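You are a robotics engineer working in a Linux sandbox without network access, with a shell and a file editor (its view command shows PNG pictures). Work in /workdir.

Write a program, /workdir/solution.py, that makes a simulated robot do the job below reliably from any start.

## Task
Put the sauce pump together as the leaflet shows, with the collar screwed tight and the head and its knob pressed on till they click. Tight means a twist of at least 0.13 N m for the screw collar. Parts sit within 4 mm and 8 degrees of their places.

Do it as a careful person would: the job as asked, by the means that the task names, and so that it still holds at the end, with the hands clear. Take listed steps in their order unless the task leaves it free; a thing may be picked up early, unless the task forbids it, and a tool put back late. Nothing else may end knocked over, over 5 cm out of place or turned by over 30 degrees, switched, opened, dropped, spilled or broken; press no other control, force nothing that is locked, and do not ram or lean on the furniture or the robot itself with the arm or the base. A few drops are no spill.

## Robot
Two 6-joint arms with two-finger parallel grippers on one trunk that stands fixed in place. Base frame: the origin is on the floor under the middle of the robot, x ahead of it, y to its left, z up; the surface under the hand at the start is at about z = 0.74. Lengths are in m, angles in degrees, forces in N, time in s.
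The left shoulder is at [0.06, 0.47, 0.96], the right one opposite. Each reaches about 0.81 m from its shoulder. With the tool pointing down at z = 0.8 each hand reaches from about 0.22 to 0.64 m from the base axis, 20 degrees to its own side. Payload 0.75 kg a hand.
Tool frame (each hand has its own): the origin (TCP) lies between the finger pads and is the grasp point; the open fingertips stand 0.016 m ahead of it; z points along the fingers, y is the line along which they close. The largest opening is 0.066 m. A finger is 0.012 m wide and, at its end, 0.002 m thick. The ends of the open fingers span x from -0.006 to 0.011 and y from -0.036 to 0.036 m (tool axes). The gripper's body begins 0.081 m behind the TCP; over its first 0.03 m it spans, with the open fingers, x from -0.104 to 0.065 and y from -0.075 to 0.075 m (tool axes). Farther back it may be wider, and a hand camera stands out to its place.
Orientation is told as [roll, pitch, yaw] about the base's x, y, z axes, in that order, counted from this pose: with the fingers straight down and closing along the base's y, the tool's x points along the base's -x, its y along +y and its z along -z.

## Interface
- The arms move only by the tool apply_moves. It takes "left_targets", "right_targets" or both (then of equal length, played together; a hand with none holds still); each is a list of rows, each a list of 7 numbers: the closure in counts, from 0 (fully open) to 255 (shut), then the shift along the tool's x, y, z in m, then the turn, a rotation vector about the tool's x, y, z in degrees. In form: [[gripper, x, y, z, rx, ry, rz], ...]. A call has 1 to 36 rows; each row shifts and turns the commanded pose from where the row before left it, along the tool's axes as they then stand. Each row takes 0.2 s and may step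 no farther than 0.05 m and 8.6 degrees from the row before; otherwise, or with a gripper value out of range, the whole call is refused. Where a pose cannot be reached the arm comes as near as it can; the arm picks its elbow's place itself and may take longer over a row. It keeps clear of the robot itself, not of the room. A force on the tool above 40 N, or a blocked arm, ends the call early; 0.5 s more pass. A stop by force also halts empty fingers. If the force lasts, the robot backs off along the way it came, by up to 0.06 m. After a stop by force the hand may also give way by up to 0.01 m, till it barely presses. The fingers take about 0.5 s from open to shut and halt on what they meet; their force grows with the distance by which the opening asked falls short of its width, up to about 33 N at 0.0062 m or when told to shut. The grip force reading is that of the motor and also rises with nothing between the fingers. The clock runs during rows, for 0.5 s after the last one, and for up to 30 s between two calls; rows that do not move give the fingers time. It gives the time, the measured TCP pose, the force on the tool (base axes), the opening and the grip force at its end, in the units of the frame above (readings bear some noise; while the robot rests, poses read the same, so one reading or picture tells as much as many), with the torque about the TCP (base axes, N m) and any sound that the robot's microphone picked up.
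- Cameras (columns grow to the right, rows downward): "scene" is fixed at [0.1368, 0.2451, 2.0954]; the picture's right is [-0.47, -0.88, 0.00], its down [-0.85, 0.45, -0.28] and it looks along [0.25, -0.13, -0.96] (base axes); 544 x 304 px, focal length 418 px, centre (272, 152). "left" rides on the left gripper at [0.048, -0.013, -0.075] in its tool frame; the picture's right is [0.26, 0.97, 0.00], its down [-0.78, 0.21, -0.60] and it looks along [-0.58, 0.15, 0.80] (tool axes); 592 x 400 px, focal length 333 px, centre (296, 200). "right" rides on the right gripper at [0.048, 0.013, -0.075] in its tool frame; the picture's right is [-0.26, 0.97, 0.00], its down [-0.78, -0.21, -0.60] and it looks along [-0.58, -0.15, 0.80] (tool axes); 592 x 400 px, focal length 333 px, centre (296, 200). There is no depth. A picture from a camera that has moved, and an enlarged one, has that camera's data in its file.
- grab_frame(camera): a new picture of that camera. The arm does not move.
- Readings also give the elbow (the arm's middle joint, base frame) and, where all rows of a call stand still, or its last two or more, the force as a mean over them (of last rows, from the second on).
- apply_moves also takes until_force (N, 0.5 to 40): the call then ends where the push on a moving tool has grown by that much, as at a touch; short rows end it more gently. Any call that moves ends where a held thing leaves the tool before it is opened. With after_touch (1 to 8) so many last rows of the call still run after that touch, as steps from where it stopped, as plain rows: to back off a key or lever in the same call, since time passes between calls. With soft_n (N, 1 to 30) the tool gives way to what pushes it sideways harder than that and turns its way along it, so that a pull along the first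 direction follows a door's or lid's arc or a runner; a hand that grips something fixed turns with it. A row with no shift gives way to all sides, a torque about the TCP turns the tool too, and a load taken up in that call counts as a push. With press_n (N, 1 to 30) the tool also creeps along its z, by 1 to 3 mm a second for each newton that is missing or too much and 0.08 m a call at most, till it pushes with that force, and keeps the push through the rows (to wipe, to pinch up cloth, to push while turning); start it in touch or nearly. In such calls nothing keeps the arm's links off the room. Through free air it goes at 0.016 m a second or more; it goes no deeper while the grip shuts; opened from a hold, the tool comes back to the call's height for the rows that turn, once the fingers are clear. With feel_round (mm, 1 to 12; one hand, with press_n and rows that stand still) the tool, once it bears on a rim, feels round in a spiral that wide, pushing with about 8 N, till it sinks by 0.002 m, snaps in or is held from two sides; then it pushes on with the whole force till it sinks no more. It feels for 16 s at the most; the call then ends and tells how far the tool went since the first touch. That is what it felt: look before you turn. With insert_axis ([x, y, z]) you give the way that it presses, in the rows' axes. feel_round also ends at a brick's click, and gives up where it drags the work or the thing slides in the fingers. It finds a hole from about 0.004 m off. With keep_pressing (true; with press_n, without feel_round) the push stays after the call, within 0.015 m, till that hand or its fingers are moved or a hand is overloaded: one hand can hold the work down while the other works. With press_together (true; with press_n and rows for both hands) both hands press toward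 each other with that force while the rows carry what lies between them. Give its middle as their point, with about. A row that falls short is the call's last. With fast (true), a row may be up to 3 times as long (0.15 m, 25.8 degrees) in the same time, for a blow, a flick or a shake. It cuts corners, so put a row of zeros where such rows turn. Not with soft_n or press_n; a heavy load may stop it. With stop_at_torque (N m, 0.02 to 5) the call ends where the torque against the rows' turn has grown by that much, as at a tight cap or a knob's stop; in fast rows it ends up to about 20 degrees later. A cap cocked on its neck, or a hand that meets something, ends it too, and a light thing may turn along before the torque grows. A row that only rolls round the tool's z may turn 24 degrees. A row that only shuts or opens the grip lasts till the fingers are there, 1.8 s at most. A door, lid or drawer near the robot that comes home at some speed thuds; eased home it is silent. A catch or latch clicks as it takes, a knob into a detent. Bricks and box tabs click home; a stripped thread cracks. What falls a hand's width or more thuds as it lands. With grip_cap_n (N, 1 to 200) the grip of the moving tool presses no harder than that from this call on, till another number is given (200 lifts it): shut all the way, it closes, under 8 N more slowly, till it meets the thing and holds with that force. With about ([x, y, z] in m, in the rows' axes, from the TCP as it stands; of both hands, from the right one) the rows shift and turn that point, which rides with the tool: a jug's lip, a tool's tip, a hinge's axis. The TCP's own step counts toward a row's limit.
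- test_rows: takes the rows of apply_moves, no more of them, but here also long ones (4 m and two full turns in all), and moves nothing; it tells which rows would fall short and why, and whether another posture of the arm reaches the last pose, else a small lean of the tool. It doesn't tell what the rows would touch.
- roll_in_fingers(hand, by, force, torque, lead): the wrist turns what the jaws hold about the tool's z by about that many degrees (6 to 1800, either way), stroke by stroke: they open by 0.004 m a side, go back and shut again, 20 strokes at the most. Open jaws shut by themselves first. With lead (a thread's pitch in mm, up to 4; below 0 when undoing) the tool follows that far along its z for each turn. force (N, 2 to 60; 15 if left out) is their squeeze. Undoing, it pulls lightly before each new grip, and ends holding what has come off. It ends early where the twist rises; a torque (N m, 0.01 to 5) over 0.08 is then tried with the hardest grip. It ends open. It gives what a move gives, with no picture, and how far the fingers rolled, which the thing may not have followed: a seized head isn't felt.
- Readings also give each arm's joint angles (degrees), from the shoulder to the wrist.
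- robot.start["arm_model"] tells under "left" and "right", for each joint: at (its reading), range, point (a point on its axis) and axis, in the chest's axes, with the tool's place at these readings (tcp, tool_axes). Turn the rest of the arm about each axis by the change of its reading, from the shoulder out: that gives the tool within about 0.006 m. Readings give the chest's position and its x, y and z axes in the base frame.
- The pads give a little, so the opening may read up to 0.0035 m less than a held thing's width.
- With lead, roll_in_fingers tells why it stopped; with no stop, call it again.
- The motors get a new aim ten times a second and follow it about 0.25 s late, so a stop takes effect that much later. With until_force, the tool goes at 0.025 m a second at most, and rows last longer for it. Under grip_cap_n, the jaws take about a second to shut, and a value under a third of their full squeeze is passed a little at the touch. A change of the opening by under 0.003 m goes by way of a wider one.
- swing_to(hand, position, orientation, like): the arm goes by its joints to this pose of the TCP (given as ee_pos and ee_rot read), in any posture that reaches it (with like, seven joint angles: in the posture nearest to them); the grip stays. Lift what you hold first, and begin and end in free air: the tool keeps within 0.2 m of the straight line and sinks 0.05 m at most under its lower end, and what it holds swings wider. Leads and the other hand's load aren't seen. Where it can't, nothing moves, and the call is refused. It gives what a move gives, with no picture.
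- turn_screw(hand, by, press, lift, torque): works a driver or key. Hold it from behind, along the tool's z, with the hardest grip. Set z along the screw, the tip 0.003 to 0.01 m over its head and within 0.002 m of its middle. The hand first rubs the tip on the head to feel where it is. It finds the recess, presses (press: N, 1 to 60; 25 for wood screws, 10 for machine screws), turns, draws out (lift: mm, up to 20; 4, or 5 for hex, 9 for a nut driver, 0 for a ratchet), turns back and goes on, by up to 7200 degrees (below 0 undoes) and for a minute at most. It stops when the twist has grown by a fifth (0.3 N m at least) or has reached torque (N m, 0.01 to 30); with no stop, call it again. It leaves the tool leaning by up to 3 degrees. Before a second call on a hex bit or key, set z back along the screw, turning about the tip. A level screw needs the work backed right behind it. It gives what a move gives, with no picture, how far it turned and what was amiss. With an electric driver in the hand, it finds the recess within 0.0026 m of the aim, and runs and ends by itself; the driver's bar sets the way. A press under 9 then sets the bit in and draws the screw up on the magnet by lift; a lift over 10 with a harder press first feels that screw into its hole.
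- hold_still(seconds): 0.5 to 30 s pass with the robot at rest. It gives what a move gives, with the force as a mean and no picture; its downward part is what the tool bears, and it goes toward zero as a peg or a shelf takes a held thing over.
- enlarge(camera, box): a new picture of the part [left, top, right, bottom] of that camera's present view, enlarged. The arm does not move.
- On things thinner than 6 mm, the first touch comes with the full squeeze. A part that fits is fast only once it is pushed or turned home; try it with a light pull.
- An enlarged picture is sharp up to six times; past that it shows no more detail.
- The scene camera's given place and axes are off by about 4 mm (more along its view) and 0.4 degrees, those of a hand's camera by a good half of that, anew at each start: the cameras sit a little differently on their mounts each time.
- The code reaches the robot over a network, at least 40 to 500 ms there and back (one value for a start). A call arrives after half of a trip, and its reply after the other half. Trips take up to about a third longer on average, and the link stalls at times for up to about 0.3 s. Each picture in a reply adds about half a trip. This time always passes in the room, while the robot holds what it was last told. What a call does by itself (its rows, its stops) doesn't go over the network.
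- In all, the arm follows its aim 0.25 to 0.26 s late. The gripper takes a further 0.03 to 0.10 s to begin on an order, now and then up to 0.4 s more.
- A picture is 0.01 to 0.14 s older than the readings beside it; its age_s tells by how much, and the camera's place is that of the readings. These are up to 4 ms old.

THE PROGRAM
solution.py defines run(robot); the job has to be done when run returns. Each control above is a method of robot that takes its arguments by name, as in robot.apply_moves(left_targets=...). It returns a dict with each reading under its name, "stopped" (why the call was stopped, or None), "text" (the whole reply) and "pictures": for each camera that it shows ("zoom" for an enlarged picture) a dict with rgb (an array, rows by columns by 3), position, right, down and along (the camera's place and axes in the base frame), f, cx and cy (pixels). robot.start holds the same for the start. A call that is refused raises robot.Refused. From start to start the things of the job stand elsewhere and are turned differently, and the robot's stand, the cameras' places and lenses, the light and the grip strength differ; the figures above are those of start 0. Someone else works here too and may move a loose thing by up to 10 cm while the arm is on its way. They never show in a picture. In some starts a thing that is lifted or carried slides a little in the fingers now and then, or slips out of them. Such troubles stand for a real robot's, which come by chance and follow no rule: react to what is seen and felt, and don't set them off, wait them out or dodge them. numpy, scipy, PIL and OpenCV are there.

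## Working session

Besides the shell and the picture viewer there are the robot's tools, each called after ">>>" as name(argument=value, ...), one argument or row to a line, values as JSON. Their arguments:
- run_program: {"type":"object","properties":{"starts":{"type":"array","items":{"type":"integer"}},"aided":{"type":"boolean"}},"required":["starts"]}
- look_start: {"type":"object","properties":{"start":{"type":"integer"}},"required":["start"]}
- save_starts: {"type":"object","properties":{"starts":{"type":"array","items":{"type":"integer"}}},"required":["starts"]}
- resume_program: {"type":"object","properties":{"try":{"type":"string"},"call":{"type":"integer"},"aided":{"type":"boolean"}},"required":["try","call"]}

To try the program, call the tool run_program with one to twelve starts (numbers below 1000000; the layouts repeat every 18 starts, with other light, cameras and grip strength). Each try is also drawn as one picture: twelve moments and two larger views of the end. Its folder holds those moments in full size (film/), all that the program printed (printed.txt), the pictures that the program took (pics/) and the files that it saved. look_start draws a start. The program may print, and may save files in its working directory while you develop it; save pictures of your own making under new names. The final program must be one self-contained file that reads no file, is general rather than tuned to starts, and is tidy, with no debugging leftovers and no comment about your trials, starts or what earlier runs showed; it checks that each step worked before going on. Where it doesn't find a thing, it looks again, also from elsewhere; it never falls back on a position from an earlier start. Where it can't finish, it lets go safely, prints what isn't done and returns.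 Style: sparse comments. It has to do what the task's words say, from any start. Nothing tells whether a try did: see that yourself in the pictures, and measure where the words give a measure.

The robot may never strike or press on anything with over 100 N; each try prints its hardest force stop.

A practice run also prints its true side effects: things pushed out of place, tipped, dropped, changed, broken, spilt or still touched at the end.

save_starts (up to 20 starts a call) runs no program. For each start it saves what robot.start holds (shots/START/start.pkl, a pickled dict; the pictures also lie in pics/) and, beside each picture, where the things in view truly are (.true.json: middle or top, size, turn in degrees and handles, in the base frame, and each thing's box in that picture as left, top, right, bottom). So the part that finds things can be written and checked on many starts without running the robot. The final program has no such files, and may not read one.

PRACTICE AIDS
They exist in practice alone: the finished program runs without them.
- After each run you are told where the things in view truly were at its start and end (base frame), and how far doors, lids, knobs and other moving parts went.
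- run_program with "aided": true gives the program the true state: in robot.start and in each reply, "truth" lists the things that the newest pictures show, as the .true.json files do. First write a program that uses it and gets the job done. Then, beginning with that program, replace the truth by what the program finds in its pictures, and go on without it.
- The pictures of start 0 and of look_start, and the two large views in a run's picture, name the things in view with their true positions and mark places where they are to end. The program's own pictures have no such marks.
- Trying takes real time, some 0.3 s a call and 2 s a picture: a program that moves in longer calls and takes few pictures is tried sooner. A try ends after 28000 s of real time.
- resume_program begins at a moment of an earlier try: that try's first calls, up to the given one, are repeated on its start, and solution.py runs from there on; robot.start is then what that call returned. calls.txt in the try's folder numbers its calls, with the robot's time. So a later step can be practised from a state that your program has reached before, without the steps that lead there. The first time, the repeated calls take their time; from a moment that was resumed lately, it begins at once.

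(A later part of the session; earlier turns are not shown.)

```bash
cd /workdir && cat src/f_plan.py src/e_find.py
```

```text
# ---------------------------------------------------------------- planning

# Height at which a part is gripped, how far ahead of the TCP that lies, and its width there.
GRIPS = {"barrel": (0.1065, 0.010, 0.0316), "ball": (0.008, 0.0115, 0.016), "spring": (0.052, 0.008, 0.022),
         "plunger": (0.085, 0.008, 0.012), "collar": (0.019, 0.004, 0.058), "head": (0.018, 0.005, 0.03),
         "knob": (0.012, 0.0105, 0.04)}
# What a part goes into or onto, and its height over the crock's foot when it is let go.
SEATS = {"barrel": ("crock", 0.016), "ball": ("barrel", 0.131), "spring": ("barrel", 0.097),
         "plunger": ("barrel", 0.091), "collar": ("plunger", 0.1), "head": ("plunger", 0.171), "knob": ("head", 0.198)}
HOVER = 0.022
NO_WAY = (np.inf, None, None)


def posture_cost(q):
    if not allowed(q):
        return np.inf
    margin = np.minimum(q - JOINT_LOW, JOINT_HIGH - q) / [15, 15, 28, 20, 26, 20]
    return (q[3] / 90) ** 2 + (q[5] / 120) ** 2 + 4 * (np.maximum(1 - margin, 0) ** 2).sum()


def open_gap(name):
    return min(GRIPS[name][2] + 0.02, OPENING)


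def holds(thing):
    """Ways to have the part in the fingers, as its pose in the tool's frame."""
    height, ahead, _ = GRIPS[thing.name]
    azimuths = (-48, -32, -16, 0, 16, 32, 48, 156, 168, 180, 192, 204) if thing.name == "head" else (0,)
    tilts, rolls = [10, 20, 27, 32, 37, 42, 47, 52, 58, 65], [0]
    if thing.axis[2] < 0.7:
        tilts, rolls = tilts + [72, 78, 84, 90], [0, 180]
    return [Thing(thing.name, ahead * UP - height * R[2], R.T)
            for tilt, azimuth, roll in product(tilts, azimuths, rolls)
            for R in [tilted(azimuth, tilt) @ spin(2, roll)]]


def alike(thing):
    """The poses that can't be told from this one."""
    if thing.name == "head":
        return [thing]
    return [Thing(thing.name, thing.p, thing.R @ spin(2, yaw)) for yaw in range(0, 360, 10)]


class Room:
    """What a hand must keep clear of: things, hands, the table, the leaflet, the dish, the wall, the robot's stand."""

    def __init__(self, table, things, hands=()):
        self.table = table
        self.points = np.concatenate([t.at(t.shape.cloud) for t in things] + [hand.cloud() for hand in hands])

    def clearance(self, hand, held=None):
        X = hand.corners()
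        X = X[(X - hand.p) @ hand.R[:, 2] < 0]
        clear = hand.distance(self.points[norm(self.points - hand.p + 0.1 * hand.R[:, 2]) < 0.2])
        if held:
            load = held.moved(hand.p, hand.R)
            P, radius = load.own(self.points), norm(load.shape.corners[:, :2]).max()
            half = load.shape.height / 2
            clear = min(clear, np.maximum(norm(P[:, :2]) - radius, abs(P[:, 2] - half) - half).min())
            X = np.r_[X, load.at(load.shape.corners)]
        (x, y, z), board = X.T, self.table.board
        return min(clear, (z - self.table.height(X)).min(), (board[0] + 0.175 + 0.3 * (z - TABLE_Z) - x).min(),
                   (0.63 - y).min(), np.maximum(x - 0.188, z - 0.833).min(),
                   np.maximum(y - board[1] + 0.4, z - 0.78).min())

    def tool_for(self, thing, held, R):
        """Where the TCP goes for this hold, kept up off the table, and by how much it had to be raised."""
        point = GRIPS[thing.name][0] * UP
        p = thing.at(point) - R @ held.at(point)
        tips = p + np.array(box((-0.005, 0.005), np.array([-0.5, 0.5]) * open_gap(thing.name), (0.016,))) @ R.T
        raised = max((self.table.height(tips) + 0.0025 - tips[:, 2]).max(), 0)
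        return p + raised * UP, raised

    def handle(self, arm, held, poses, rise=0.05):
        """The best way to have the hand at one of the part's poses, with room to come and go: cost, pose, tool axes."""
        options = []
        for pose in poses:
            R = pose.R @ held.R.T
            if abs(R[2, 1]) < 0.5 and R[2, 2] < 0:
                p, raised = self.tool_for(pose, held, R)
                cost = posture_cost(arm.solve(p, R)) if raised < 0.005 else np.inf
                options.append((cost + 200 * raised + 20 * R[2, 1] ** 2, pose, p, R))
        best = NO_WAY
        for cost, pose, p, R in sorted(options, key=first):
            if cost >= best[0]:
                break
            stops = [p, p + rise * UP, p - 0.05 * R[:, 2] + 0.01 * UP]
            cost += sum(posture_cost(arm.solve(stop, R)) for stop in stops[1:]) / 4
            if cost < best[0]:
                clear = min(self.clearance(Hand(arm.side, stop, R, open_gap(pose.name))) for stop in stops)
                if clear > 0.003:
                    best = min(best, (cost + 4 * max(1 - clear / 0.022, 0) ** 2, pose, R), key=first)
        return best


class Planner:
    """Chooses the arm and the hold for a part and, where one move won't do, a place to set it down in between."""

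    def __init__(self, table, arms):
        self.table, self.arms = table, arms
        self.front, self.failed = 180, []

    def room(self, name):
        """The surroundings of a part that is handled; the fingers come close to the pump's upper parts by design."""
        snug = {name} | {"barrel", "collar", "head"} & set(self.table.stack)
        return Room(self.table, [thing for thing in self.table.things.values() if thing.name not in snug])

    def seat(self, name):
        return Thing(name, self.table.things["crock"].p + SEATS[name][1] * UP, spin(2, self.front))

    def seating(self, arm, held, room):
        seat = self.seat(held.name)
        rise = self.table.things[SEATS[held.name][0]].top[2] + HOVER + 0.02 - seat.p[2]
        if held.name != "head":
            return room.handle(arm, held, alike(seat), rise)
        turned = [(off, room.handle(arm, held, [seat.moved(0, spin(2, off), seat.p)], rise)) for off in range(-20, 21, 10)]
        return min([(cost + (off / 20) ** 2, pose, R) for off, (cost, pose, R) in turned], key=first)

    def waysides(self, name):
        """Upright poses on free patches of the board, the patches that both arms reach well first."""
        points = Room(self.table, self.table.others(name)).points[:, :2]
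        spots = [spot for spot in self.table.bare if norm(points - spot[:2]).min() > 0.055]
        spots.sort(key=lambda spot: max(norm(spot - shoulder(side)) for side in (1, -1)))
        chosen = []
        for spot in spots:
            if all(norm(spot - other) > 0.05 for other in chosen):
                chosen.append(spot)
        poses = [Thing(name, spot, spin(2, yaw)) for spot in chosen[:12] for yaw in range(0, 360 if name == "head" else 1, 30)]
        return [pose for pose in poses if norm(points - pose.at(np.array([0.06, 0, 0]))[:2]).min() > 0.03 or name != "head"]

    def wayside(self, arm):
        """The best pose in which to set down what the arm holds."""
        room = self.room(arm.held.name)
        cost, pose = min([(room.handle(arm, arm.held, alike(pose))[0], pose) for pose in self.waysides(arm.held.name)],
                         key=first, default=NO_WAY[:2])
        if cost == np.inf:
            raise Trouble("the %s can't be set down as it is held" % arm.held.name)
        return pose

    def onward(self, arm):
        """Where to set down a part that can't go to its seat as it is held, or None if it can."""
        return None if self.seating(arm, arm.held, self.room(arm.held.name))[0] < np.inf else self.wayside(arm)

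    def plan(self, thing):
        """Returns the arm, the hold, the tool's axes for the grip, and the pose to set it down in (None: its seat)."""
        room = self.room(thing.name)

        def feasible(ways):
            return [(way, arm, held) for way, arm, held in ways if way[0] < np.inf]

        def best(ways, poses):
            return min([(way[0] + room.handle(arm, held, poses)[0], arm, held, way[2]) for way, arm, held in ways],
                       key=first, default=NO_WAY)

        picks = [((cost + 3 * sum(name == thing.name and by is arm and norm(rotvec(R @ S.T)) < 0.2
                                  for name, by, S in self.failed), pose, R), arm, held)
                 for (cost, pose, R), arm, held in feasible((room.handle(arm, held, alike(thing)), arm, held)
                                                            for arm in self.arms for held in holds(thing))]
        cost, *choice = min([(way[0] + self.seating(arm, held, room)[0], arm, held, way[2], None)
                             for way, arm, held in picks], key=first, default=NO_WAY)
        if cost > 6 and picks:
            upright = Thing(thing.name, thing.p)
            ends = feasible((self.seating(arm, held, room), arm, held) for arm in self.arms for held in holds(upright))
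            for onward, pose in sorted([(best(ends, alike(pose))[0], pose) for pose in self.waysides(thing.name)], key=first):
                if onward + 2 >= cost < np.inf:
                    break
                there, *way = best(picks, alike(pose))
                if min(onward, 30) + there + 2 < cost:
                    cost, choice = min(onward, 30) + there + 2, [*way, pose]
        if cost == np.inf:
            raise Trouble("no way to grip the %s" % thing.name)
        self.cost = cost
        return choice


# ---------------------------------------------------------------- finding things

def first(pair):
    return pair[0]


def scan(view, thing, shifts, others=()):
    """For each shift: how much of the thing shows its colour, less how much of its surroundings does."""
    inside, outside, eye = [], [], thing.own(view.p)
    step = 0.002 + thing.shape.size / 10
    P, _, N, _ = map(np.concatenate, zip(*[e for p in thing.shape.pieces for e in p.edges(eye, step)]))
    sight = unit(P - eye)
    P = P + 0.003 * unit(N - sight * (N * sight).sum(1)[:, None])
    rim = thing.at(P[~thing.shape.hides(P + sight * 2 * thing.shape.size, eye)])
    rim = rim[view.sees(rim)]
    for colour, P, N in thing.shape.skins:
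        X, N = thing.at(P), N @ thing.R.T
        sight = unit(view.p - X)
        facing = (N * sight).sum(1)
        shows = facing > 0.3
        if colour == "chrome":
            colour, shows = "pale", shows & (2 * facing * N[:, 2] - sight[:, 2] > 0.1)
        X = (X + 0.0005 * N)[shows]
        X = X[unhidden(X, view.p, [thing, *others]) & view.sees(X)]
        for samples, points in ((inside, X[::len(X) // 80 + 1]), (outside, rim)):
            samples.append(view.at(view.likeness(colour), view.project(points + shifts[:, None])))
    inside, outside = np.concatenate(inside, 1), np.max(outside, 0)
    return inside.sum(1) / max(inside.shape[1], 5) - 0.6 * outside.sum(1) / max(outside.shape[1], 5)


def lies(name):
    """The ways in which a part can lie on a flat surface, the usual one first."""
    def all_round(R, span=360):
        return [spin(2, yaw) @ R for yaw in range(0, span, 12)]

    upright, upturned, lying = [np.eye(3)], [spin(0, 180)], all_round(spin(1, 90))
    return {"crock": [upright], "ball": [upright],
            "barrel": [upright, all_round(spin(1, 85.8)), upturned],
            "spring": [upright, all_round(spin(1, 90), 180)],
            "plunger": [upright, all_round(spin(1, 94.2))],
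            "collar": [upright, upturned, lying],
            "head": [all_round(np.eye(3)), all_round(spin(1, 8) @ spin(0, 90)),
                     all_round(spin(1, 8) @ spin(0, -90)), all_round(spin(1, 10) @ spin(0, 180))],
            "knob": [upright, upturned, lying]}[name]


class Table:
    """The board on the table, and what is known to stand there."""

    def __init__(self, board):
        self.board, self.things, self.stack = board, {}, ["crock"]
        self.mistaken, self.bare = [], []

    def beyond(self, X):
        """How far points lie outside the board's long and short edges."""
        return abs((X[..., :2] - self.board[:2]) @ spin(2, self.board[2])[:2, :2]) - BOARD_HALF

    def height(self, X):
        return np.where(self.beyond(X).max(-1) < 0, BOARD_Z, TABLE_Z)

    def set_down(self, thing):
        X = thing.at(thing.shape.corners)
        return thing.moved(UP * (self.height(X) - X[:, 2]).max())

    def straddles(self, thing):
        """Whether it may be tipped over the board's edge."""
        cloud = thing.at(thing.shape.cloud)
        return self.beyond(cloud).max(1).min() < 0.002 and self.beyond(cloud.mean(0)).max() > -0.005

    def doubt(self, thing, shift=4):
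        """How far the pose of a thing that rests here may be off."""
        if self.straddles(thing):
            return [shift, shift, 3, 8, 8, 8]
        lean = 0.3 if abs(thing.axis[2]) > 0.999 else 4
        return [shift, shift, 0.5 + lean / 3, lean, lean, 8]

    def leanings(self, thing):
        """The thing as it is and, at the board's edge, also tipped over that edge."""
        guesses = [thing]
        if self.straddles(thing):
            k = self.beyond(thing.middle).argmax()
            outward = spin(2, self.board[2])[:, k] * np.sign(thing.middle[k] - self.board[k])
            guesses += [self.set_down(thing.moved(0, rot(np.cross(UP, outward) * np.radians(tip)), thing.middle))
                        for tip in (8, 16, 28)]
        return guesses

    def note(self, thing):
        """Keeps a thing's new pose; what is built on the crock goes along with it."""
        if thing.name == "crock" and "crock" in self.things:
            shift = (thing.p - self.things["crock"].p) * [1, 1, 0]
            self.things.update({n: t.moved(shift) for n, t in self.things.items() if n in self.stack})
        else:
            self.things[thing.name] = thing

    def others(self, name):
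        return [thing for thing in self.things.values() if thing.name != name]

    def confirm(self, views, guesses, doubt=None):
        """Fits each guess to the pictures, and the best once more from all round. Returns its merit and pose."""
        def tried(guess):
            others = self.others(guess.name)
            (thing,), (share,) = fit(views, [(guess, guess.middle, self.doubt(guess) if doubt is None else doubt)], others)
            colour = np.mean([scan(view, thing, np.zeros((1, 3)), others)[0] for view in views])
            whole = max(view.sees(thing.at(thing.shape.cloud)).mean() for view in views)
            faint = doubt is not None and thing.shape.pieces[-1].colour in ("chrome", "pale")
            return share * max(colour, 0.5 * faint) ** 0.5 * min(1, whole + 0.4), thing

        best = max(map(tried, guesses), key=first, default=(0, None))
        if best[0] > 0.2:
            best = max([best] + [tried(best[1].moved(around(0.002, 0, k * np.pi / 3))) for k in range(6)], key=first)
        return best

    def best_shift(self, view, thing, half, step):
        shifts = grid(half, step, np.eye(3)[:2])
        shifts[:, 2] = self.height(thing.middle + shifts) - thing.at(thing.shape.corners)[:, 2].min()
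        score = scan(view, thing, shifts)
        score *= np.where(self.beyond(thing.middle + shifts)[:, 1] > 0.015, 0.6, 1)
        for name, spot in self.mistaken:
            score[norm(thing.middle + shifts - spot) < 0.02] *= 0.3 if name == thing.name else 1
        return score.max(), thing.moved(shifts[score.argmax()])

    def search(self, view, name, spots):
        """Looks for a part round the spots, in every way that it can lie. Returns the best find's merit and pose."""
        shape, best = SHAPES[name], (0, None)
        colour = view.likeness(shape.pieces[0].colour.replace("chrome", "pale"))
        cell = grid(0.048, 0.002, np.eye(3)[:2]) + UP * 0.02
        spots = [spot for spot in spots if (view.at(colour, view.project(spot + cell)) > 0.7).sum() > 8]
        for lie in lies(name):
            peaks = [self.best_shift(view, self.set_down(Thing(name, spot - R @ shape.middle, R)), 0.04, 0.004)
                     for spot in spots for R in lie]
            guesses = []
            for _, thing in [peak for peak in sorted(peaks, key=first, reverse=True)[:6] if peak[0] > 0.15]:
                turned = [thing.moved(0, spin(2, yaw), thing.middle) for yaw in (0, -3, 3, -6, 6)[:len(lie)]]
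                guesses += self.leanings(max((self.best_shift(view, t, 0.005, 0.001) for t in turned), key=first)[1])
            merit, thing = self.confirm([view], guesses)
            best = max(best, (merit * (1 if best[1] is None else 0.9), thing), key=first)
            if best[0] > 0.62:
                break
        return best

    def blank(self, view, thing):
        """Takes a thing's colours out of a picture, so that nothing else is found there."""
        hull = cv2.convexHull(view.project(thing.at(thing.shape.corners)).round().astype(np.int32))
        for colour in ("red", "blue", "black", "cream", "pale"):
            cv2.fillConvexPoly(view.likeness(colour), hull, 0)

    def spots(self):
        return [np.array([self.board[0] + x, self.board[1] + y, BOARD_Z])
                for x in np.arange(-0.26, 0.15, 0.08) for y in np.arange(-0.4, 0.41, 0.08)]

    def find_bare(self, view):
        """Notes the patches of the board on which nothing shows."""
        r, g, b = cv2.split(view.rgb)
        green = (g - r > 0.04 * (g + r)) & (g > b)
        spots = np.append(self.board[:2], BOARD_Z) + grid(0.36, 0.02, np.eye(3)[:2])
        patch = grid(0.033, 0.003, np.eye(3)[:2])
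        self.bare = [spot for spot in spots[self.beyond(spots).max(1) < -0.035]
                     if view.at(green, view.project(spot + patch)).mean() > 0.97]
```

```bash
cd /workdir && cat src/a_core.py
```

```text
"""Puts the sauce pump together: barrel, ball, spring, plunger, collar, head, knob."""
from itertools import product, takewhile

import cv2
import numpy as np
from scipy.optimize import least_squares
from scipy.spatial import ConvexHull
from scipy.spatial.transform import Rotation

UP = np.array([0.0, 0.0, 1.0])
TABLE_Z = 0.74
BOARD_Z = 0.75
BOARD_HALF = np.array([0.159, 0.379])


class Trouble(Exception):
    """A step did not work; it may be tried again."""


def norm(v):
    return np.linalg.norm(v, axis=-1)


def unit(v):
    v = np.asarray(v, float)
    return v / np.maximum(norm(v), 1e-12)[..., None]


def wrap(deg):
    return (deg + 180) % 360 - 180


def heading(v):
    return np.degrees(np.arctan2(v[1], v[0]))


def angle(a, b):
    return np.degrees(np.arccos(np.clip(unit(a) @ unit(b), -1, 1)))


def rot(vec):
    return cv2.Rodrigues(np.asarray(vec, float))[0]


def rotvec(R):
    return Rotation.from_matrix(R).as_rotvec()


def spin(axis, deg):
    return rot(np.eye(3)[axis] * np.radians(deg))


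def grid(half, step, axes):
    ticks = np.arange(-round(half / step), round(half / step) + 1) * step
    return np.stack(np.meshgrid(*[ticks] * len(axes)), -1).reshape(-1, len(axes)) @ np.array(axes, float)


# ---------------------------------------------------------------- kinematics

DOWN = np.diag([-1.0, 1.0, -1.0])
FLANGE = np.array([[0.0, 0, 1], [0, 1, 0], [-1, 0, 0]])
UPPER, FORE, HAND, BEND = np.hypot(0.3, 0.06), 0.3, 0.2, np.arctan2(0.06, 0.3)
STIFFNESS = np.radians([43, 265, 227, 10, 37, 10.4])
JOINT_LOW = np.array([-100, -60, 26, -160, 9, -165])
JOINT_HIGH = np.array([130, 66, 160, 160, 116, 165])
OPENING = 0.066


def shoulder(side):
    return np.array([0.06, 0.47 * side, 0.96])


def tilted(azimuth, tilt):
    """Tool axes with the fingers raised by tilt from straight down, pointing toward azimuth."""
    return spin(2, azimuth) @ spin(1, -tilt) @ DOWN


def forward(side, q):
    """Tool position and axes, and a point on and the direction of each joint's axis."""
    a = spin(2, -side * q[0])
    b = a @ spin(1, q[1])
    c = b @ spin(1, q[2] - 90)
    d = c @ spin(0, -side * q[3])
    e = d @ spin(1, q[4])
    f = e @ spin(0, -side * q[5])
    base = shoulder(side)
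    elbow = base + b @ [0.06, 0, 0.3]
    wrist = elbow + FORE * c[:, 0]
    points = np.array([base, base, elbow, wrist, wrist, wrist])
    axes = np.array([-side * UP, a[:, 1], a[:, 1], -side * c[:, 0], d[:, 1], -side * e[:, 0]])
    return wrist + HAND * f[:, 0], f @ FLANGE, points, axes


def inverse(side, p, R):
    w = p - HAND * R[:, 2] - shoulder(side)
    c = (w @ w - UPPER ** 2 - FORE ** 2) / (2 * UPPER * FORE)
    if abs(c) > 1:
        return None
    e = np.arccos(c)
    lean = np.arctan2(norm(w[:2]), w[2]) - np.arctan2(FORE * np.sin(e), UPPER + FORE * np.cos(e))
    q1, q2 = np.degrees([lean - BEND, e + BEND])
    m = (spin(2, heading(w)) @ spin(1, q1 + q2 - 90)).T @ R @ FLANGE.T
    q3, q4, q5 = np.degrees([np.arctan2(m[1, 0], -m[2, 0]), np.arccos(np.clip(m[0, 0], -1, 1)),
                             np.arctan2(m[0, 1], m[0, 2])])
    return np.array([-side * heading(w), q1, q2, -side * q3, q4, -side * q5])


def allowed(q):
    return q is not None and (q > JOINT_LOW).all() and (q < JOINT_HIGH).all()


def closure(gap):
    return int(np.clip(round(255 * (1 - gap / OPENING)), 0, 255))


class Arm:
    """One arm, commanded by its joints, with its friction and its reading errors taken out."""

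    def __init__(self, robot, name):
        self.robot, self.name = robot, name
        self.side = 1 if name == "left" else -1
        self.errors = np.zeros(18)
        self.lens_R = spin(2, -14.8 * self.side) @ np.array([[0, -0.802, -0.5973], [1, 0, 0], [0, -0.5973, 0.802]])
        self.lens_R = Rotation.from_matrix(self.lens_R).as_matrix()
        self.lens_p = np.array([0.045, -0.0127 * self.side, -0.075])
        self.mount_p, self.mount_R = self.lens_p, self.lens_R
        self.grip, self.aim, self.held, self.sounds = 0, None, None, ""
        self.way, self.adrift = np.zeros(6), False
        self.bias = np.zeros((2, 6))
        self.read(robot.start)
        start = View(robot.start["pictures"][name], 1)
        self.told_p = np.array([0.0476, -0.0126 * self.side, -0.0751])
        self.told_shift, self.told_R = start.p - self.p - self.R @ self.told_p, self.R.T @ start.R
        self.gain = None

    def read(self, reply):
        self.reply = reply
        self.gap = reply[self.name + "_finger_gap"]
        R = Rotation.from_euler("xyz", reply[self.name + "_ee_rot"], degrees=True).as_matrix() @ DOWN
        self.set_reading(np.array(reply[self.name + "_ee_pos"]), R)

    def set_reading(self, p, R):
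        q = inverse(self.side, p, R)
        self.q = np.delete(self.reply[self.name + "_joint angles"], 2) if q is None else q
        self.p, self.R = self.pose(self.q)

    def camera(self, q, errors=None):
        e = self.errors if errors is None else errors
        p, R = forward(self.side, q + e[:6])[:2]
        base, lean = shoulder(self.side), rot(np.radians(e[15:18]))
        p = base + lean @ (p + R @ (self.lens_p + e[6:9] / 1000) - base) + e[9:12] / 1000
        return p, lean @ R @ rot(np.radians(e[12:15])) @ self.lens_R

    def pose(self, q):
        p, R = self.camera(q)
        R = R @ self.mount_R.T
        return p - R @ self.mount_p, R

    def solve(self, p, R):
        e = self.errors
        base, lean = shoulder(self.side), rot(-np.radians(e[15:18]))
        F = lean @ R @ self.mount_R @ self.lens_R.T @ rot(-np.radians(e[12:15]))
        eye = base + lean @ (p + R @ self.mount_p - e[9:12] / 1000 - base)
        q = inverse(self.side, eye - F @ (self.lens_p + e[6:9] / 1000), F)
        return None if q is None else q - e[:6]

    def aim_for(self, q, way, force=None):
        """The command under which joints that move the given way come to rest at q."""
        p, _, points, axes = forward(self.side, q)
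        reach = norm(points[2:4, :2] - points[0, :2]) * np.sign([q[1] + 11.3, 1])
        load = 11.0 * reach[0] + 8.5 * reach[1] + 3.3 * (norm(p[:2] - points[0, :2]) - reach[1])
        low = np.array([-0.13, 0.05 * load, 0.15, -0.1, -0.2, -0.2]) + self.bias[0]
        high = np.array([0.11, 0.4 + 0.3 * load, 0.7, 0.25, 0.25, 0.2]) + self.bias[1]
        aim = q - (low + high) / 2 + way * (high - low) / 2
        if force is not None:
            aim = aim + (axes * np.cross(p - points, force)).sum(1) / STIFFNESS
        return aim

    def swing(self, q):
        aim = self.aim_for(q, np.zeros(6))
        p, R = forward(self.side, aim)[:2]
        rpy = Rotation.from_matrix(R @ DOWN).as_euler("xyz", degrees=True)
        try:
            self.read(self.robot.swing_to(hand=self.name, position=p.tolist(), orientation=rpy.tolist(),
                                          like=np.insert(aim, 2, 0).tolist()))
        except self.robot.Refused:
            raise Trouble("the %s arm finds no way" % self.name)
        self.aim, self.way, self.adrift = aim, np.zeros(6), bool(self.reply["stopped"])
        self.must(self.reply["stopped"])

    def play(self, aims, **options):
        """Runs through joint commands, one to a row. Returns why it stopped, or None."""
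        if self.adrift:  # Rows are relative, and a stop leaves the command somewhere unknown.
            self.swing(self.q)
        rows = []
        p0, R0 = forward(self.side, self.aim)[:2]
        for aim in aims:
            p1, R1 = forward(self.side, aim)[:2]
            turn = rotvec(R0.T @ R1)
            n = int(max(norm(p1 - p0) / 0.045, np.degrees(norm(turn)) / 8)) + 1
            for k in range(n):
                shift = (R0 @ rot(turn * k / n)).T @ (p1 - p0) / n
                rows.append([self.grip] + shift.tolist() + np.degrees(turn / n).tolist())
            p0, R0 = p1, R1
        self.aim = aims[-1]
        for k in range(0, len(rows), 36):
            self.read(self.robot.apply_moves(**{self.name + "_targets": rows[k:k + 36]}, **options))
            self.sounds += str(self.reply.get("heard", ""))
            stop = self.reply["stopped"] or next((key for key in self.reply if "out of reach" in key), None)
            if stop:
                self.adrift = True
                return stop
        return None

    def must(self, stop):
        if stop:
            raise Trouble("the %s arm stopped: %s" % (self.name, stop))

    def lead(self, path, force=None):
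        """The commands that take the joints along the path while the tool pushes with that force."""
        aims, last = [], self.q
        if any(q is None for q in path):
            raise Trouble("the %s arm does not reach" % self.name)
        for q in path:
            self.way = np.clip(self.way + (q - last) / [0.04, 0.08, 0.06, 0.15, 0.12, 0.15], -1, 1)
            aims.append(self.aim_for(q, self.way, force))
            last = q
        return aims

    def follow(self, path, force=None):
        return self.play(self.lead(path, force))

    def straight(self, p, R, step=0.012):
        p0, R0 = self.p, self.R
        turn = rotvec(R @ R0.T)
        n = int(max(norm(p - p0) / step, np.degrees(norm(turn)) / 4)) + 1
        return [self.solve(p0 + (p - p0) * k / n, rot(turn * k / n) @ R0) for k in range(1, n + 1)]

    def line(self, p, R=None, step=0.012, force=None):
        self.must(self.follow(self.straight(p, self.R if R is None else R, step), force))

    def backed(self, q, far):
        """Postures that take the hand from q up and back by that far, as long as the arm reaches."""
        p, R = self.pose(q)
        path = [self.solve(p + s * unit(UP - 0.4 * R[:, 2]), R) for s in np.arange(0.022, far, 0.022)]
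        return [q, *takewhile(allowed, path)]

    def sweep(self, q, rise, leave, come):
        """Joint path to q: it backs off by leave, swings with the shoulder raised by rise, and comes in from come."""
        (*out, a), (*home, b) = self.backed(self.q, leave), self.backed(q, come)
        far = max(norm(self.pose(b)[0] - self.pose(a)[0]) / 0.035, (abs(b - a) / [4, 4, 5, 9, 6, 9]).max())
        s = np.linspace(0, 1, int(far + rise / 2) + 4)
        path = a + (b - a) * (s * s * (3 - 2 * s))[:, None]
        path[:, 1] = np.maximum(path[:, 1] - rise * abs(np.sin(np.pi * s)) ** 1.5, JOINT_LOW[1])
        return [*out, *path, *home[::-1]]

    def stroke(self, p, R, tip=np.zeros(3)):
        """Brings the tool's point tip near p. The joints stick, so it comes down there from a short run-up."""
        q = self.solve(p - R @ tip, R)
        lower = self.solve(p - R @ tip - 0.01 * UP, R)
        if q is None or lower is None:
            raise Trouble("the %s arm does not reach" % self.name)
        way = np.where(lower - q < -0.02, -1.0, 1.0)
        way[1] = 1
        back = way * [0.7, 3.5, 2.0, 1.3, 2.0, 1.3]
        for k in range(4):
            aim = self.aim_for(q, way)
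            self.must(self.play([aim - back * s for s in (1, 1, 0.3, 0, 0)] + [self.aim_for(q, 0 * way)]))
            self.way = 0 * way
            self.bias[(way < 0).astype(int), range(6)] += np.clip(self.q - q, -0.6, 0.6) * 0.35
            self.bias = np.clip(self.bias, -0.7, 0.7)
            if norm(self.p + self.R @ tip - p) < 0.0022 + 0.0003 * k:
                break

    def settle(self, p, tip=np.zeros(3), tol=0.0005):
        """Coaxes the tool's point tip over p, leaving the shoulder stuck where it is."""
        strain = np.zeros(6)
        for k in range(8):
            point = self.p + self.R @ tip
            if norm((p - point)[:2]) < tol * (1 + 0.08 * k):
                break
            _, _, points, axes = forward(self.side, self.q)
            slack = np.array([0.0002, 0.0002, 0.0012])
            J = np.radians(np.r_[(np.cross(axes, point - points) / slack).T, axes.T[:2] / np.radians(0.7),
                                 np.eye(6) / np.radians([0.4, 0.01, 0.6, 1, 1, 1])])
            step = np.linalg.lstsq(J, np.r_[(p - point) / slack, np.zeros(8)], rcond=None)[0]
            strain = 0.8 * strain + 0.6 * step
            aim = self.aim_for(self.q + step, np.zeros(6))
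            self.must(self.play([aim + strain] * 3 + [aim]))

    def dip(self, depth):
        """Lowers the tool by the shoulder alone; friction keeps the other joints, and so the aim, as they are."""
        self.way = np.eye(6)[1]
        q = self.q + self.way * np.degrees(depth / norm((self.p - shoulder(self.side))[:2]))
        self.must(self.play([self.aim_for((self.q + q) / 2, self.way)] + [self.aim_for(q, self.way)] * 2))

    def drift(self, p, depth):
        """How a point that rides with the tool moves in such a dip."""
        arm = p - shoulder(self.side)
        return depth * (unit(arm * [1, 1, 0]) * arm[2] / norm(arm[:2]) - UP)

    def rest(self):
        """Takes the strain off the joints, so that they stop creeping."""
        self.way = np.zeros(6)
        return self.play([self.aim_for(self.q, self.way)])

    def fingers(self, gap, rows=2, **options):
        self.grip = closure(gap)
        self.way = np.zeros(6)
        return self.play([self.aim_for(self.q, self.way)] * rows, **options)

    def facing(self, p):
        return heading(p - shoulder(self.side))

    def hand(self, pieces=6):
        return Hand(self.side, self.p, self.R, self.gap + 0.002 * (self.held is not None), pieces)

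    def carried(self):
        return self.held.moved(self.p, self.R)

    def carry(self, thing):
        self.held = thing.moved(-self.p).moved(0, self.R.T)

    def look(self, target=None, size=None):
        """A picture from this hand, enlarged to show that size round the target if one is given."""
        if target is None:
            picture = self.robot.grab_frame(camera=self.name)["pictures"][self.name]
        else:
            start = self.robot.start["pictures"][self.name]
            whole = np.array(start["rgb"].shape[1::-1])
            eye, R = self.camera(self.q)
            D = (target - eye) @ R
            span = whole * np.clip(start["f"] * size / D[2] / whole[1], 0.2, 1)
            corner = np.clip(whole / 2 + start["f"] * D[:2] / D[2] - span / 2, 0, whole - span)
            area = np.r_[corner, corner + span].astype(int).tolist()
            picture = self.robot.enlarge(camera=self.name, box=area)["pictures"]["zoom"]
        if self.gain is None:
            self.gain = colour_gain(picture["rgb"])
        view = View(picture, 1 if self.gain is None else self.gain)
        R = view.R @ self.told_R.T
        self.set_reading(view.p - self.told_shift - R @ self.told_p, R)
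        view.q, view.gap, view.hands = self.q, self.gap, [self.hand(2)]
        view.p, view.R = self.camera(self.q)
        view.doubt = np.array([1, 1, 0.8, 0.2, 0.2, 0.2])
        return view

    def viewpoint(self, target, far, tilt, turn, inward=0.3):
        """Joints that show the target from that far, turned so far off the arm's line; inward is toward the fingers."""
        R = tilted(self.facing(target) + self.side * turn, tilt)
        q = self.solve(target - R @ (far * unit([-inward, 0.08 * self.side, 0.95]) + self.mount_p), R)
        return q if allowed(q) else None

    def covers(self, q, X):
        """Which points the camera shows from that posture, with the fingers open."""
        eye, R = self.camera(q)
        D = (X - eye) @ R
        framed = (abs(D[:, :2]) < D[:, 2:] * [0.82, 0.55]).all(1)
        return framed & ~Hand(self.side, *self.pose(q), OPENING, 2).hides(X, eye, 0.001)
```

```bash
cd /workdir && sed -n '/^SHAPES/,/^class Thing/p' src/c_shapes.py | head -60; cat an46.py | head -30; cat src/zdebug.py | head -80; cat ed.py
```

```text
SHAPES = {
    "crock": Shape(Turned([(0, 0), (57, 0), (59.8, 5), (60, 62), (57.2, 76), (23.4, 84.6), (24.15, 108), (17.5, 108),
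                           (16.3, 106.8), (16.3, 4), (0, 4)], "cream", (4, 5, 6, 8))),
    "barrel": Shape(Turned([(0, 0), (15.8, 0.6), (15.8, 92), (22.5, 92), (22.5, 96), (15.8, 96), (15.8, 112),
                            (13.5, 112), (12.8, 4), (0, 4)], "pale", (1, 3, 4, 5, 6, 7))),
    "ball": Shape(Ball(8, "blue")),
    "spring": Shape(Turned([(8.9, 0), (11.3, 0), (11.3, 60), (8.9, 60)], "pale", (0, 1, 2, 3), rough=4.4)),
    "plunger": Shape(Turned([(0, 0), (12, 0.3), (12, 17.6), (0, 17.6)], "black", (1, 2)),
                     Turned([(0, 17), (6, 17), (6, 99), (5, 100), (0, 100)], "chrome", (3,))),
    "collar": Shape(Turned([(24.5, 0), (29, 0), (29, 24.6), (21, 24.6), (21, 40.5), (19.5, 42), (6.9, 42),
                            (6.9, 37), (24.5, 21)], "black", (0, 1, 2, 3, 5, 6))),
    "head": Shape(Turned([(6, 0), (15, 0), (15, 26), (5, 26), (5, 35), (4, 36), (0, 36), (0, 17), (6, 17)],
                         "chrome", (0, 1, 2, 3, 5)),
                  Turned([(0, 0), (4.2, 0), (4.2, 55), (0, 55)], "chrome", base=(14, 0, 20.4), axis=(1, 0, 0)),
                  Turned([(0, 0), (4.2, 0), (4.2, 13), (0, 13)], "chrome", (2,), base=(69.5, 0, 21), axis=(2, 0, -3))),
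    "knob": Shape(Turned([(5, 0), (20, 0), (20, 14.8), (12, 19.3), (0, 20.3), (0, 10), (5, 10)], "red", (0, 1, 2))),
}


class Thing:
exec(open('an22.py').read().split("if __name__")[0])
for full in (0,1):
  print('full',full)
  for dy in (0.04,0,-.02,-.03,-.04,-.06):
    s='%5.2f '%dy
    for dx in (-.04,-.03,-.02,0,.02):
        T=setup(12); T.things['crock']=T.things['crock'].moved([dx,dy,0]); P=Planner(T,arms)
        if full:
            for n in ('barrel','plunger','collar','head'): T.stack.append(n); T.things[n]=P.seat(n)
            for n in ('ball','spring'): del T.things[n]
        room=P.room('knob'); th=T.things['knob']
        c=min([(room.handle(arm,held,alike(th))[0],arm.name[0],angle(held.axis,-UP)) for arm in arms for held in holds(th)])
        s+=' %5.1f%s%2.0f'%c
    print(s,flush=True)


import traceback
VIEWS,SNAPS={},[]
def flat(t): return t and (t.name,t.p,t.R)
def say(job,*a):
    print('[%d p%d]'%(len(job.robot.log),job.robot.pics),*a,flush=True)
    SNAPS.append(dict(call=len(job.robot.log),pics=job.robot.pics,label=a[0],things=[flat(t) for t in job.things.values()],stack=list(job.table.stack),board=job.table.board,front=job.planner.front,
        arms=[dict(p=k.p,R=k.R,q=k.q,gap=k.gap,held=flat(k.held),errors=k.errors,mount_p=k.mount_p) for k in job.arms],truth=dict(job.robot.truth)))
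_look=Arm.look
def look(s,*a):
    v=_look(s,*a); VIEWS[s.robot.pics]=(v,s.gain,s.name); return v
Arm.look=look
def keep():
    pickle.dump(({i:dict(p=v.p,R=v.R,f=v.f,centre=v.centre,doubt=v.doubt,gain=g,arm=n,hands=[(1 if h.axes[:,1]@h.R[:,1]>0 else -1,h.p,h.R,h.gap,h.pieces) for h in v.hands]) for i,(v,g,n) in VIEWS.items()},SNAPS),open('state.pkl','wb'))
def tru(job,thing):
    t=job.robot.truth.get(thing.name)
    if t is None: return 'no truth'
    c=thing.middle+thing.R[:,0]*.033*(thing.name=='head')
    return 'err%s tilt %.0f/%.0f'%(mm(c-t['centre']),angle(thing.axis,UP),t['tilt'])+(' yaw %.0f/%.0f'%(heading(thing.R[:,0]),wrap(t['yaw']-90)) if thing.name=='head' else '')
def rel(job,a,b):
    T=job.robot.truth
    if a not in T or b not in T: return '?'
    def c(n):
        t=T[n]; s=np.radians(t['yaw']-90); return np.array(t['centre'])-.033*(n=='head')*np.array([np.cos(s),np.sin(s),0])
    return mm(c(a)-c(b))+' t%.0f'%T[a]['tilt']
Plain=Job
class Job(Plain):
    def survey(s):
        Plain.survey(s); say(s,'survey',' '.join(n[:3]+(mm(t.middle+t.R[:,0]*.033*(n=='head')-s.robot.truth[n]['centre']) if n in s.robot.truth else mm(t.middle)) for n,t in s.things.items()))
    def calibrate(s,arm):
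        v=Plain.calibrate(s,arm); say(s,'cal',arm.name,np.round(s.misses,2),np.round(arm.errors[:6],1)); return v
    def travel(s,arm,q):
        Plain.travel(s,arm,q)
        if s.lack>.008: say(s,'  LACK %.0f'%(s.lack*1000))
    def sight(s,arm,name,earlier=()):
        v=Plain.sight(s,arm,name,earlier); say(s,' sight',name,arm.name,len(v),'%.2f'%s.merit,tru(s,s.things[name])); return v
    def grasp(s,arm,thing,p,R):
        Plain.grasp(s,arm,thing,p,R); say(s,' grasp',thing.name,'tilt %.0f cost %.1f gap %.1f'%(angle(arm.held.axis,-UP),s.planner.cost,arm.gap*1000),np.round(arm.q))
    def find_in_hand(s,arm,views):
        b=arm.held; Plain.find_in_hand(s,arm,views); say(s,'  in hand',np.round(s.merit,2),mm(arm.held.middle-b.middle),'%.1f'%arm.held.turn_from(b))
    def measure(s,arm,views):
        Plain.measure(s,arm,views); n=arm.held.name; on=SEATS[n][0]
        say(s,' measure',np.round(s.shares,2),'tip',mm(arm.carried().p-s.things[on].top),'mid',mm(arm.carried().middle-s.things[on].middle),'t%.1f'%angle(arm.carried().axis,UP),'true',rel(s,n,on))
    def enter(s,arm):
        top=s.things[SEATS[arm.held.name][0]].top; a=arm.carried().p-top; r=Plain.enter(s,arm); say(s,' enter',r,mm(a),mm(arm.carried().p-top),arm.sounds); return r
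    def lower(s,arm,R):
        try: Plain.lower(s,arm,R)
        finally: say(s,' lowered',arm.held.name,mm(arm.carried().p-s.planner.seat(arm.held.name).p),arm.reply[arm.name+'_wrist_force'],arm.sounds,'sep %.0f'%angle(s.pair[0][2],s.pair[1][2]))
    def inside(s,name):
        r=Plain.inside(s,name); say(s,'CHECK',name,r,'%.2f'%s.merit,'true',rel(s,name,'crock')); return r
    def seated(s,name):
        s.high=0; r=None
        try: r=Plain.seated(s,name); return r
        finally: say(s,'CHECK',name,r,np.round(s.merit,2),'high %.1f'%(s.high*1000),'true',rel(s,name,'crock'),'crock %.2f'%s.crock_share,tru(s,s.things['crock']))
    ms=''
    def twisted(s,arm,stop): s.ms+=' %.2f'%arm.reply[arm.name+'_moment'][2]+'!'*bool(stop)
    def set_down(s,arm,goal):
        Plain.set_down(s,arm,goal); say(s,' set down',goal.name,goal.p)
    def widest_turn(s):
        r=Plain.widest_turn(s); say(s,' turn',r[0].name,np.round(r[1:])); return r
    def stroked(s,arm,merit,high):
        T=s.robot.truth
        say(s,' stroke %.2f high %.1f gap %.1f m'%(merit,high*1000,arm.gap*1000),s.ms,*([T['crock']['centre'][:2],T['crock']['yaw'],wrap(T['collar']['yaw']-T['crock']['yaw'])] if 'collar' in T else [])); s.ms=''
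    def find_front(s):
        try: Plain.find_front(s)
        finally: say(s,' front',s.planner.front,np.round(s.ends),s.robot.truth.get('crock',{}).get('yaw'),s.robot.truth.get('collar',{}).get('yaw'),tru(s,s.things['crock']))
    def spout_error(s):
        e=Plain.spout_error(s); say(s,' spout %.1f %.2f'%(e,s.merit),tru(s,s.things['head'])); return e
plain_run=run
def run(robot):
    robot=Logged(robot); t0=_time.time(); c0=_time.process_time()
    try: plain_run(robot)
    except Exception: print(traceback.format_exc())
    finally:
        robot.save(); keep(); print('END calls',len(robot.log),'pics',robot.pics,'real %.0f cpu %.0f'%(_time.time()-t0,_time.process_time()-c0))
import re
A,B,C,D,E,F,G,Z=['/workdir/src/%s.py'%n for n in 'a_core b_vision c_shapes d_calib e_find f_plan g_job zdebug'.split()]
def sub(f,a,b,n=1):
    s=open(f).read(); assert s.count(a)==n,(f,a,s.count(a)); open(f,'w').write(s.replace(a,b))
def method(f,name,new):
    s=open(f).read()
    m=re.search(r'    def %s\(self.*?(?=\n    def |\n    # ----|\n\ndef |\n\nclass |\n    @|\Z)'%name,s,re.S); assert m,name
    open(f,'w').write(s[:m.start()]+(new.strip('\n')+'\n'+s[m.end():] if new else s[m.end()+1:]))
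```

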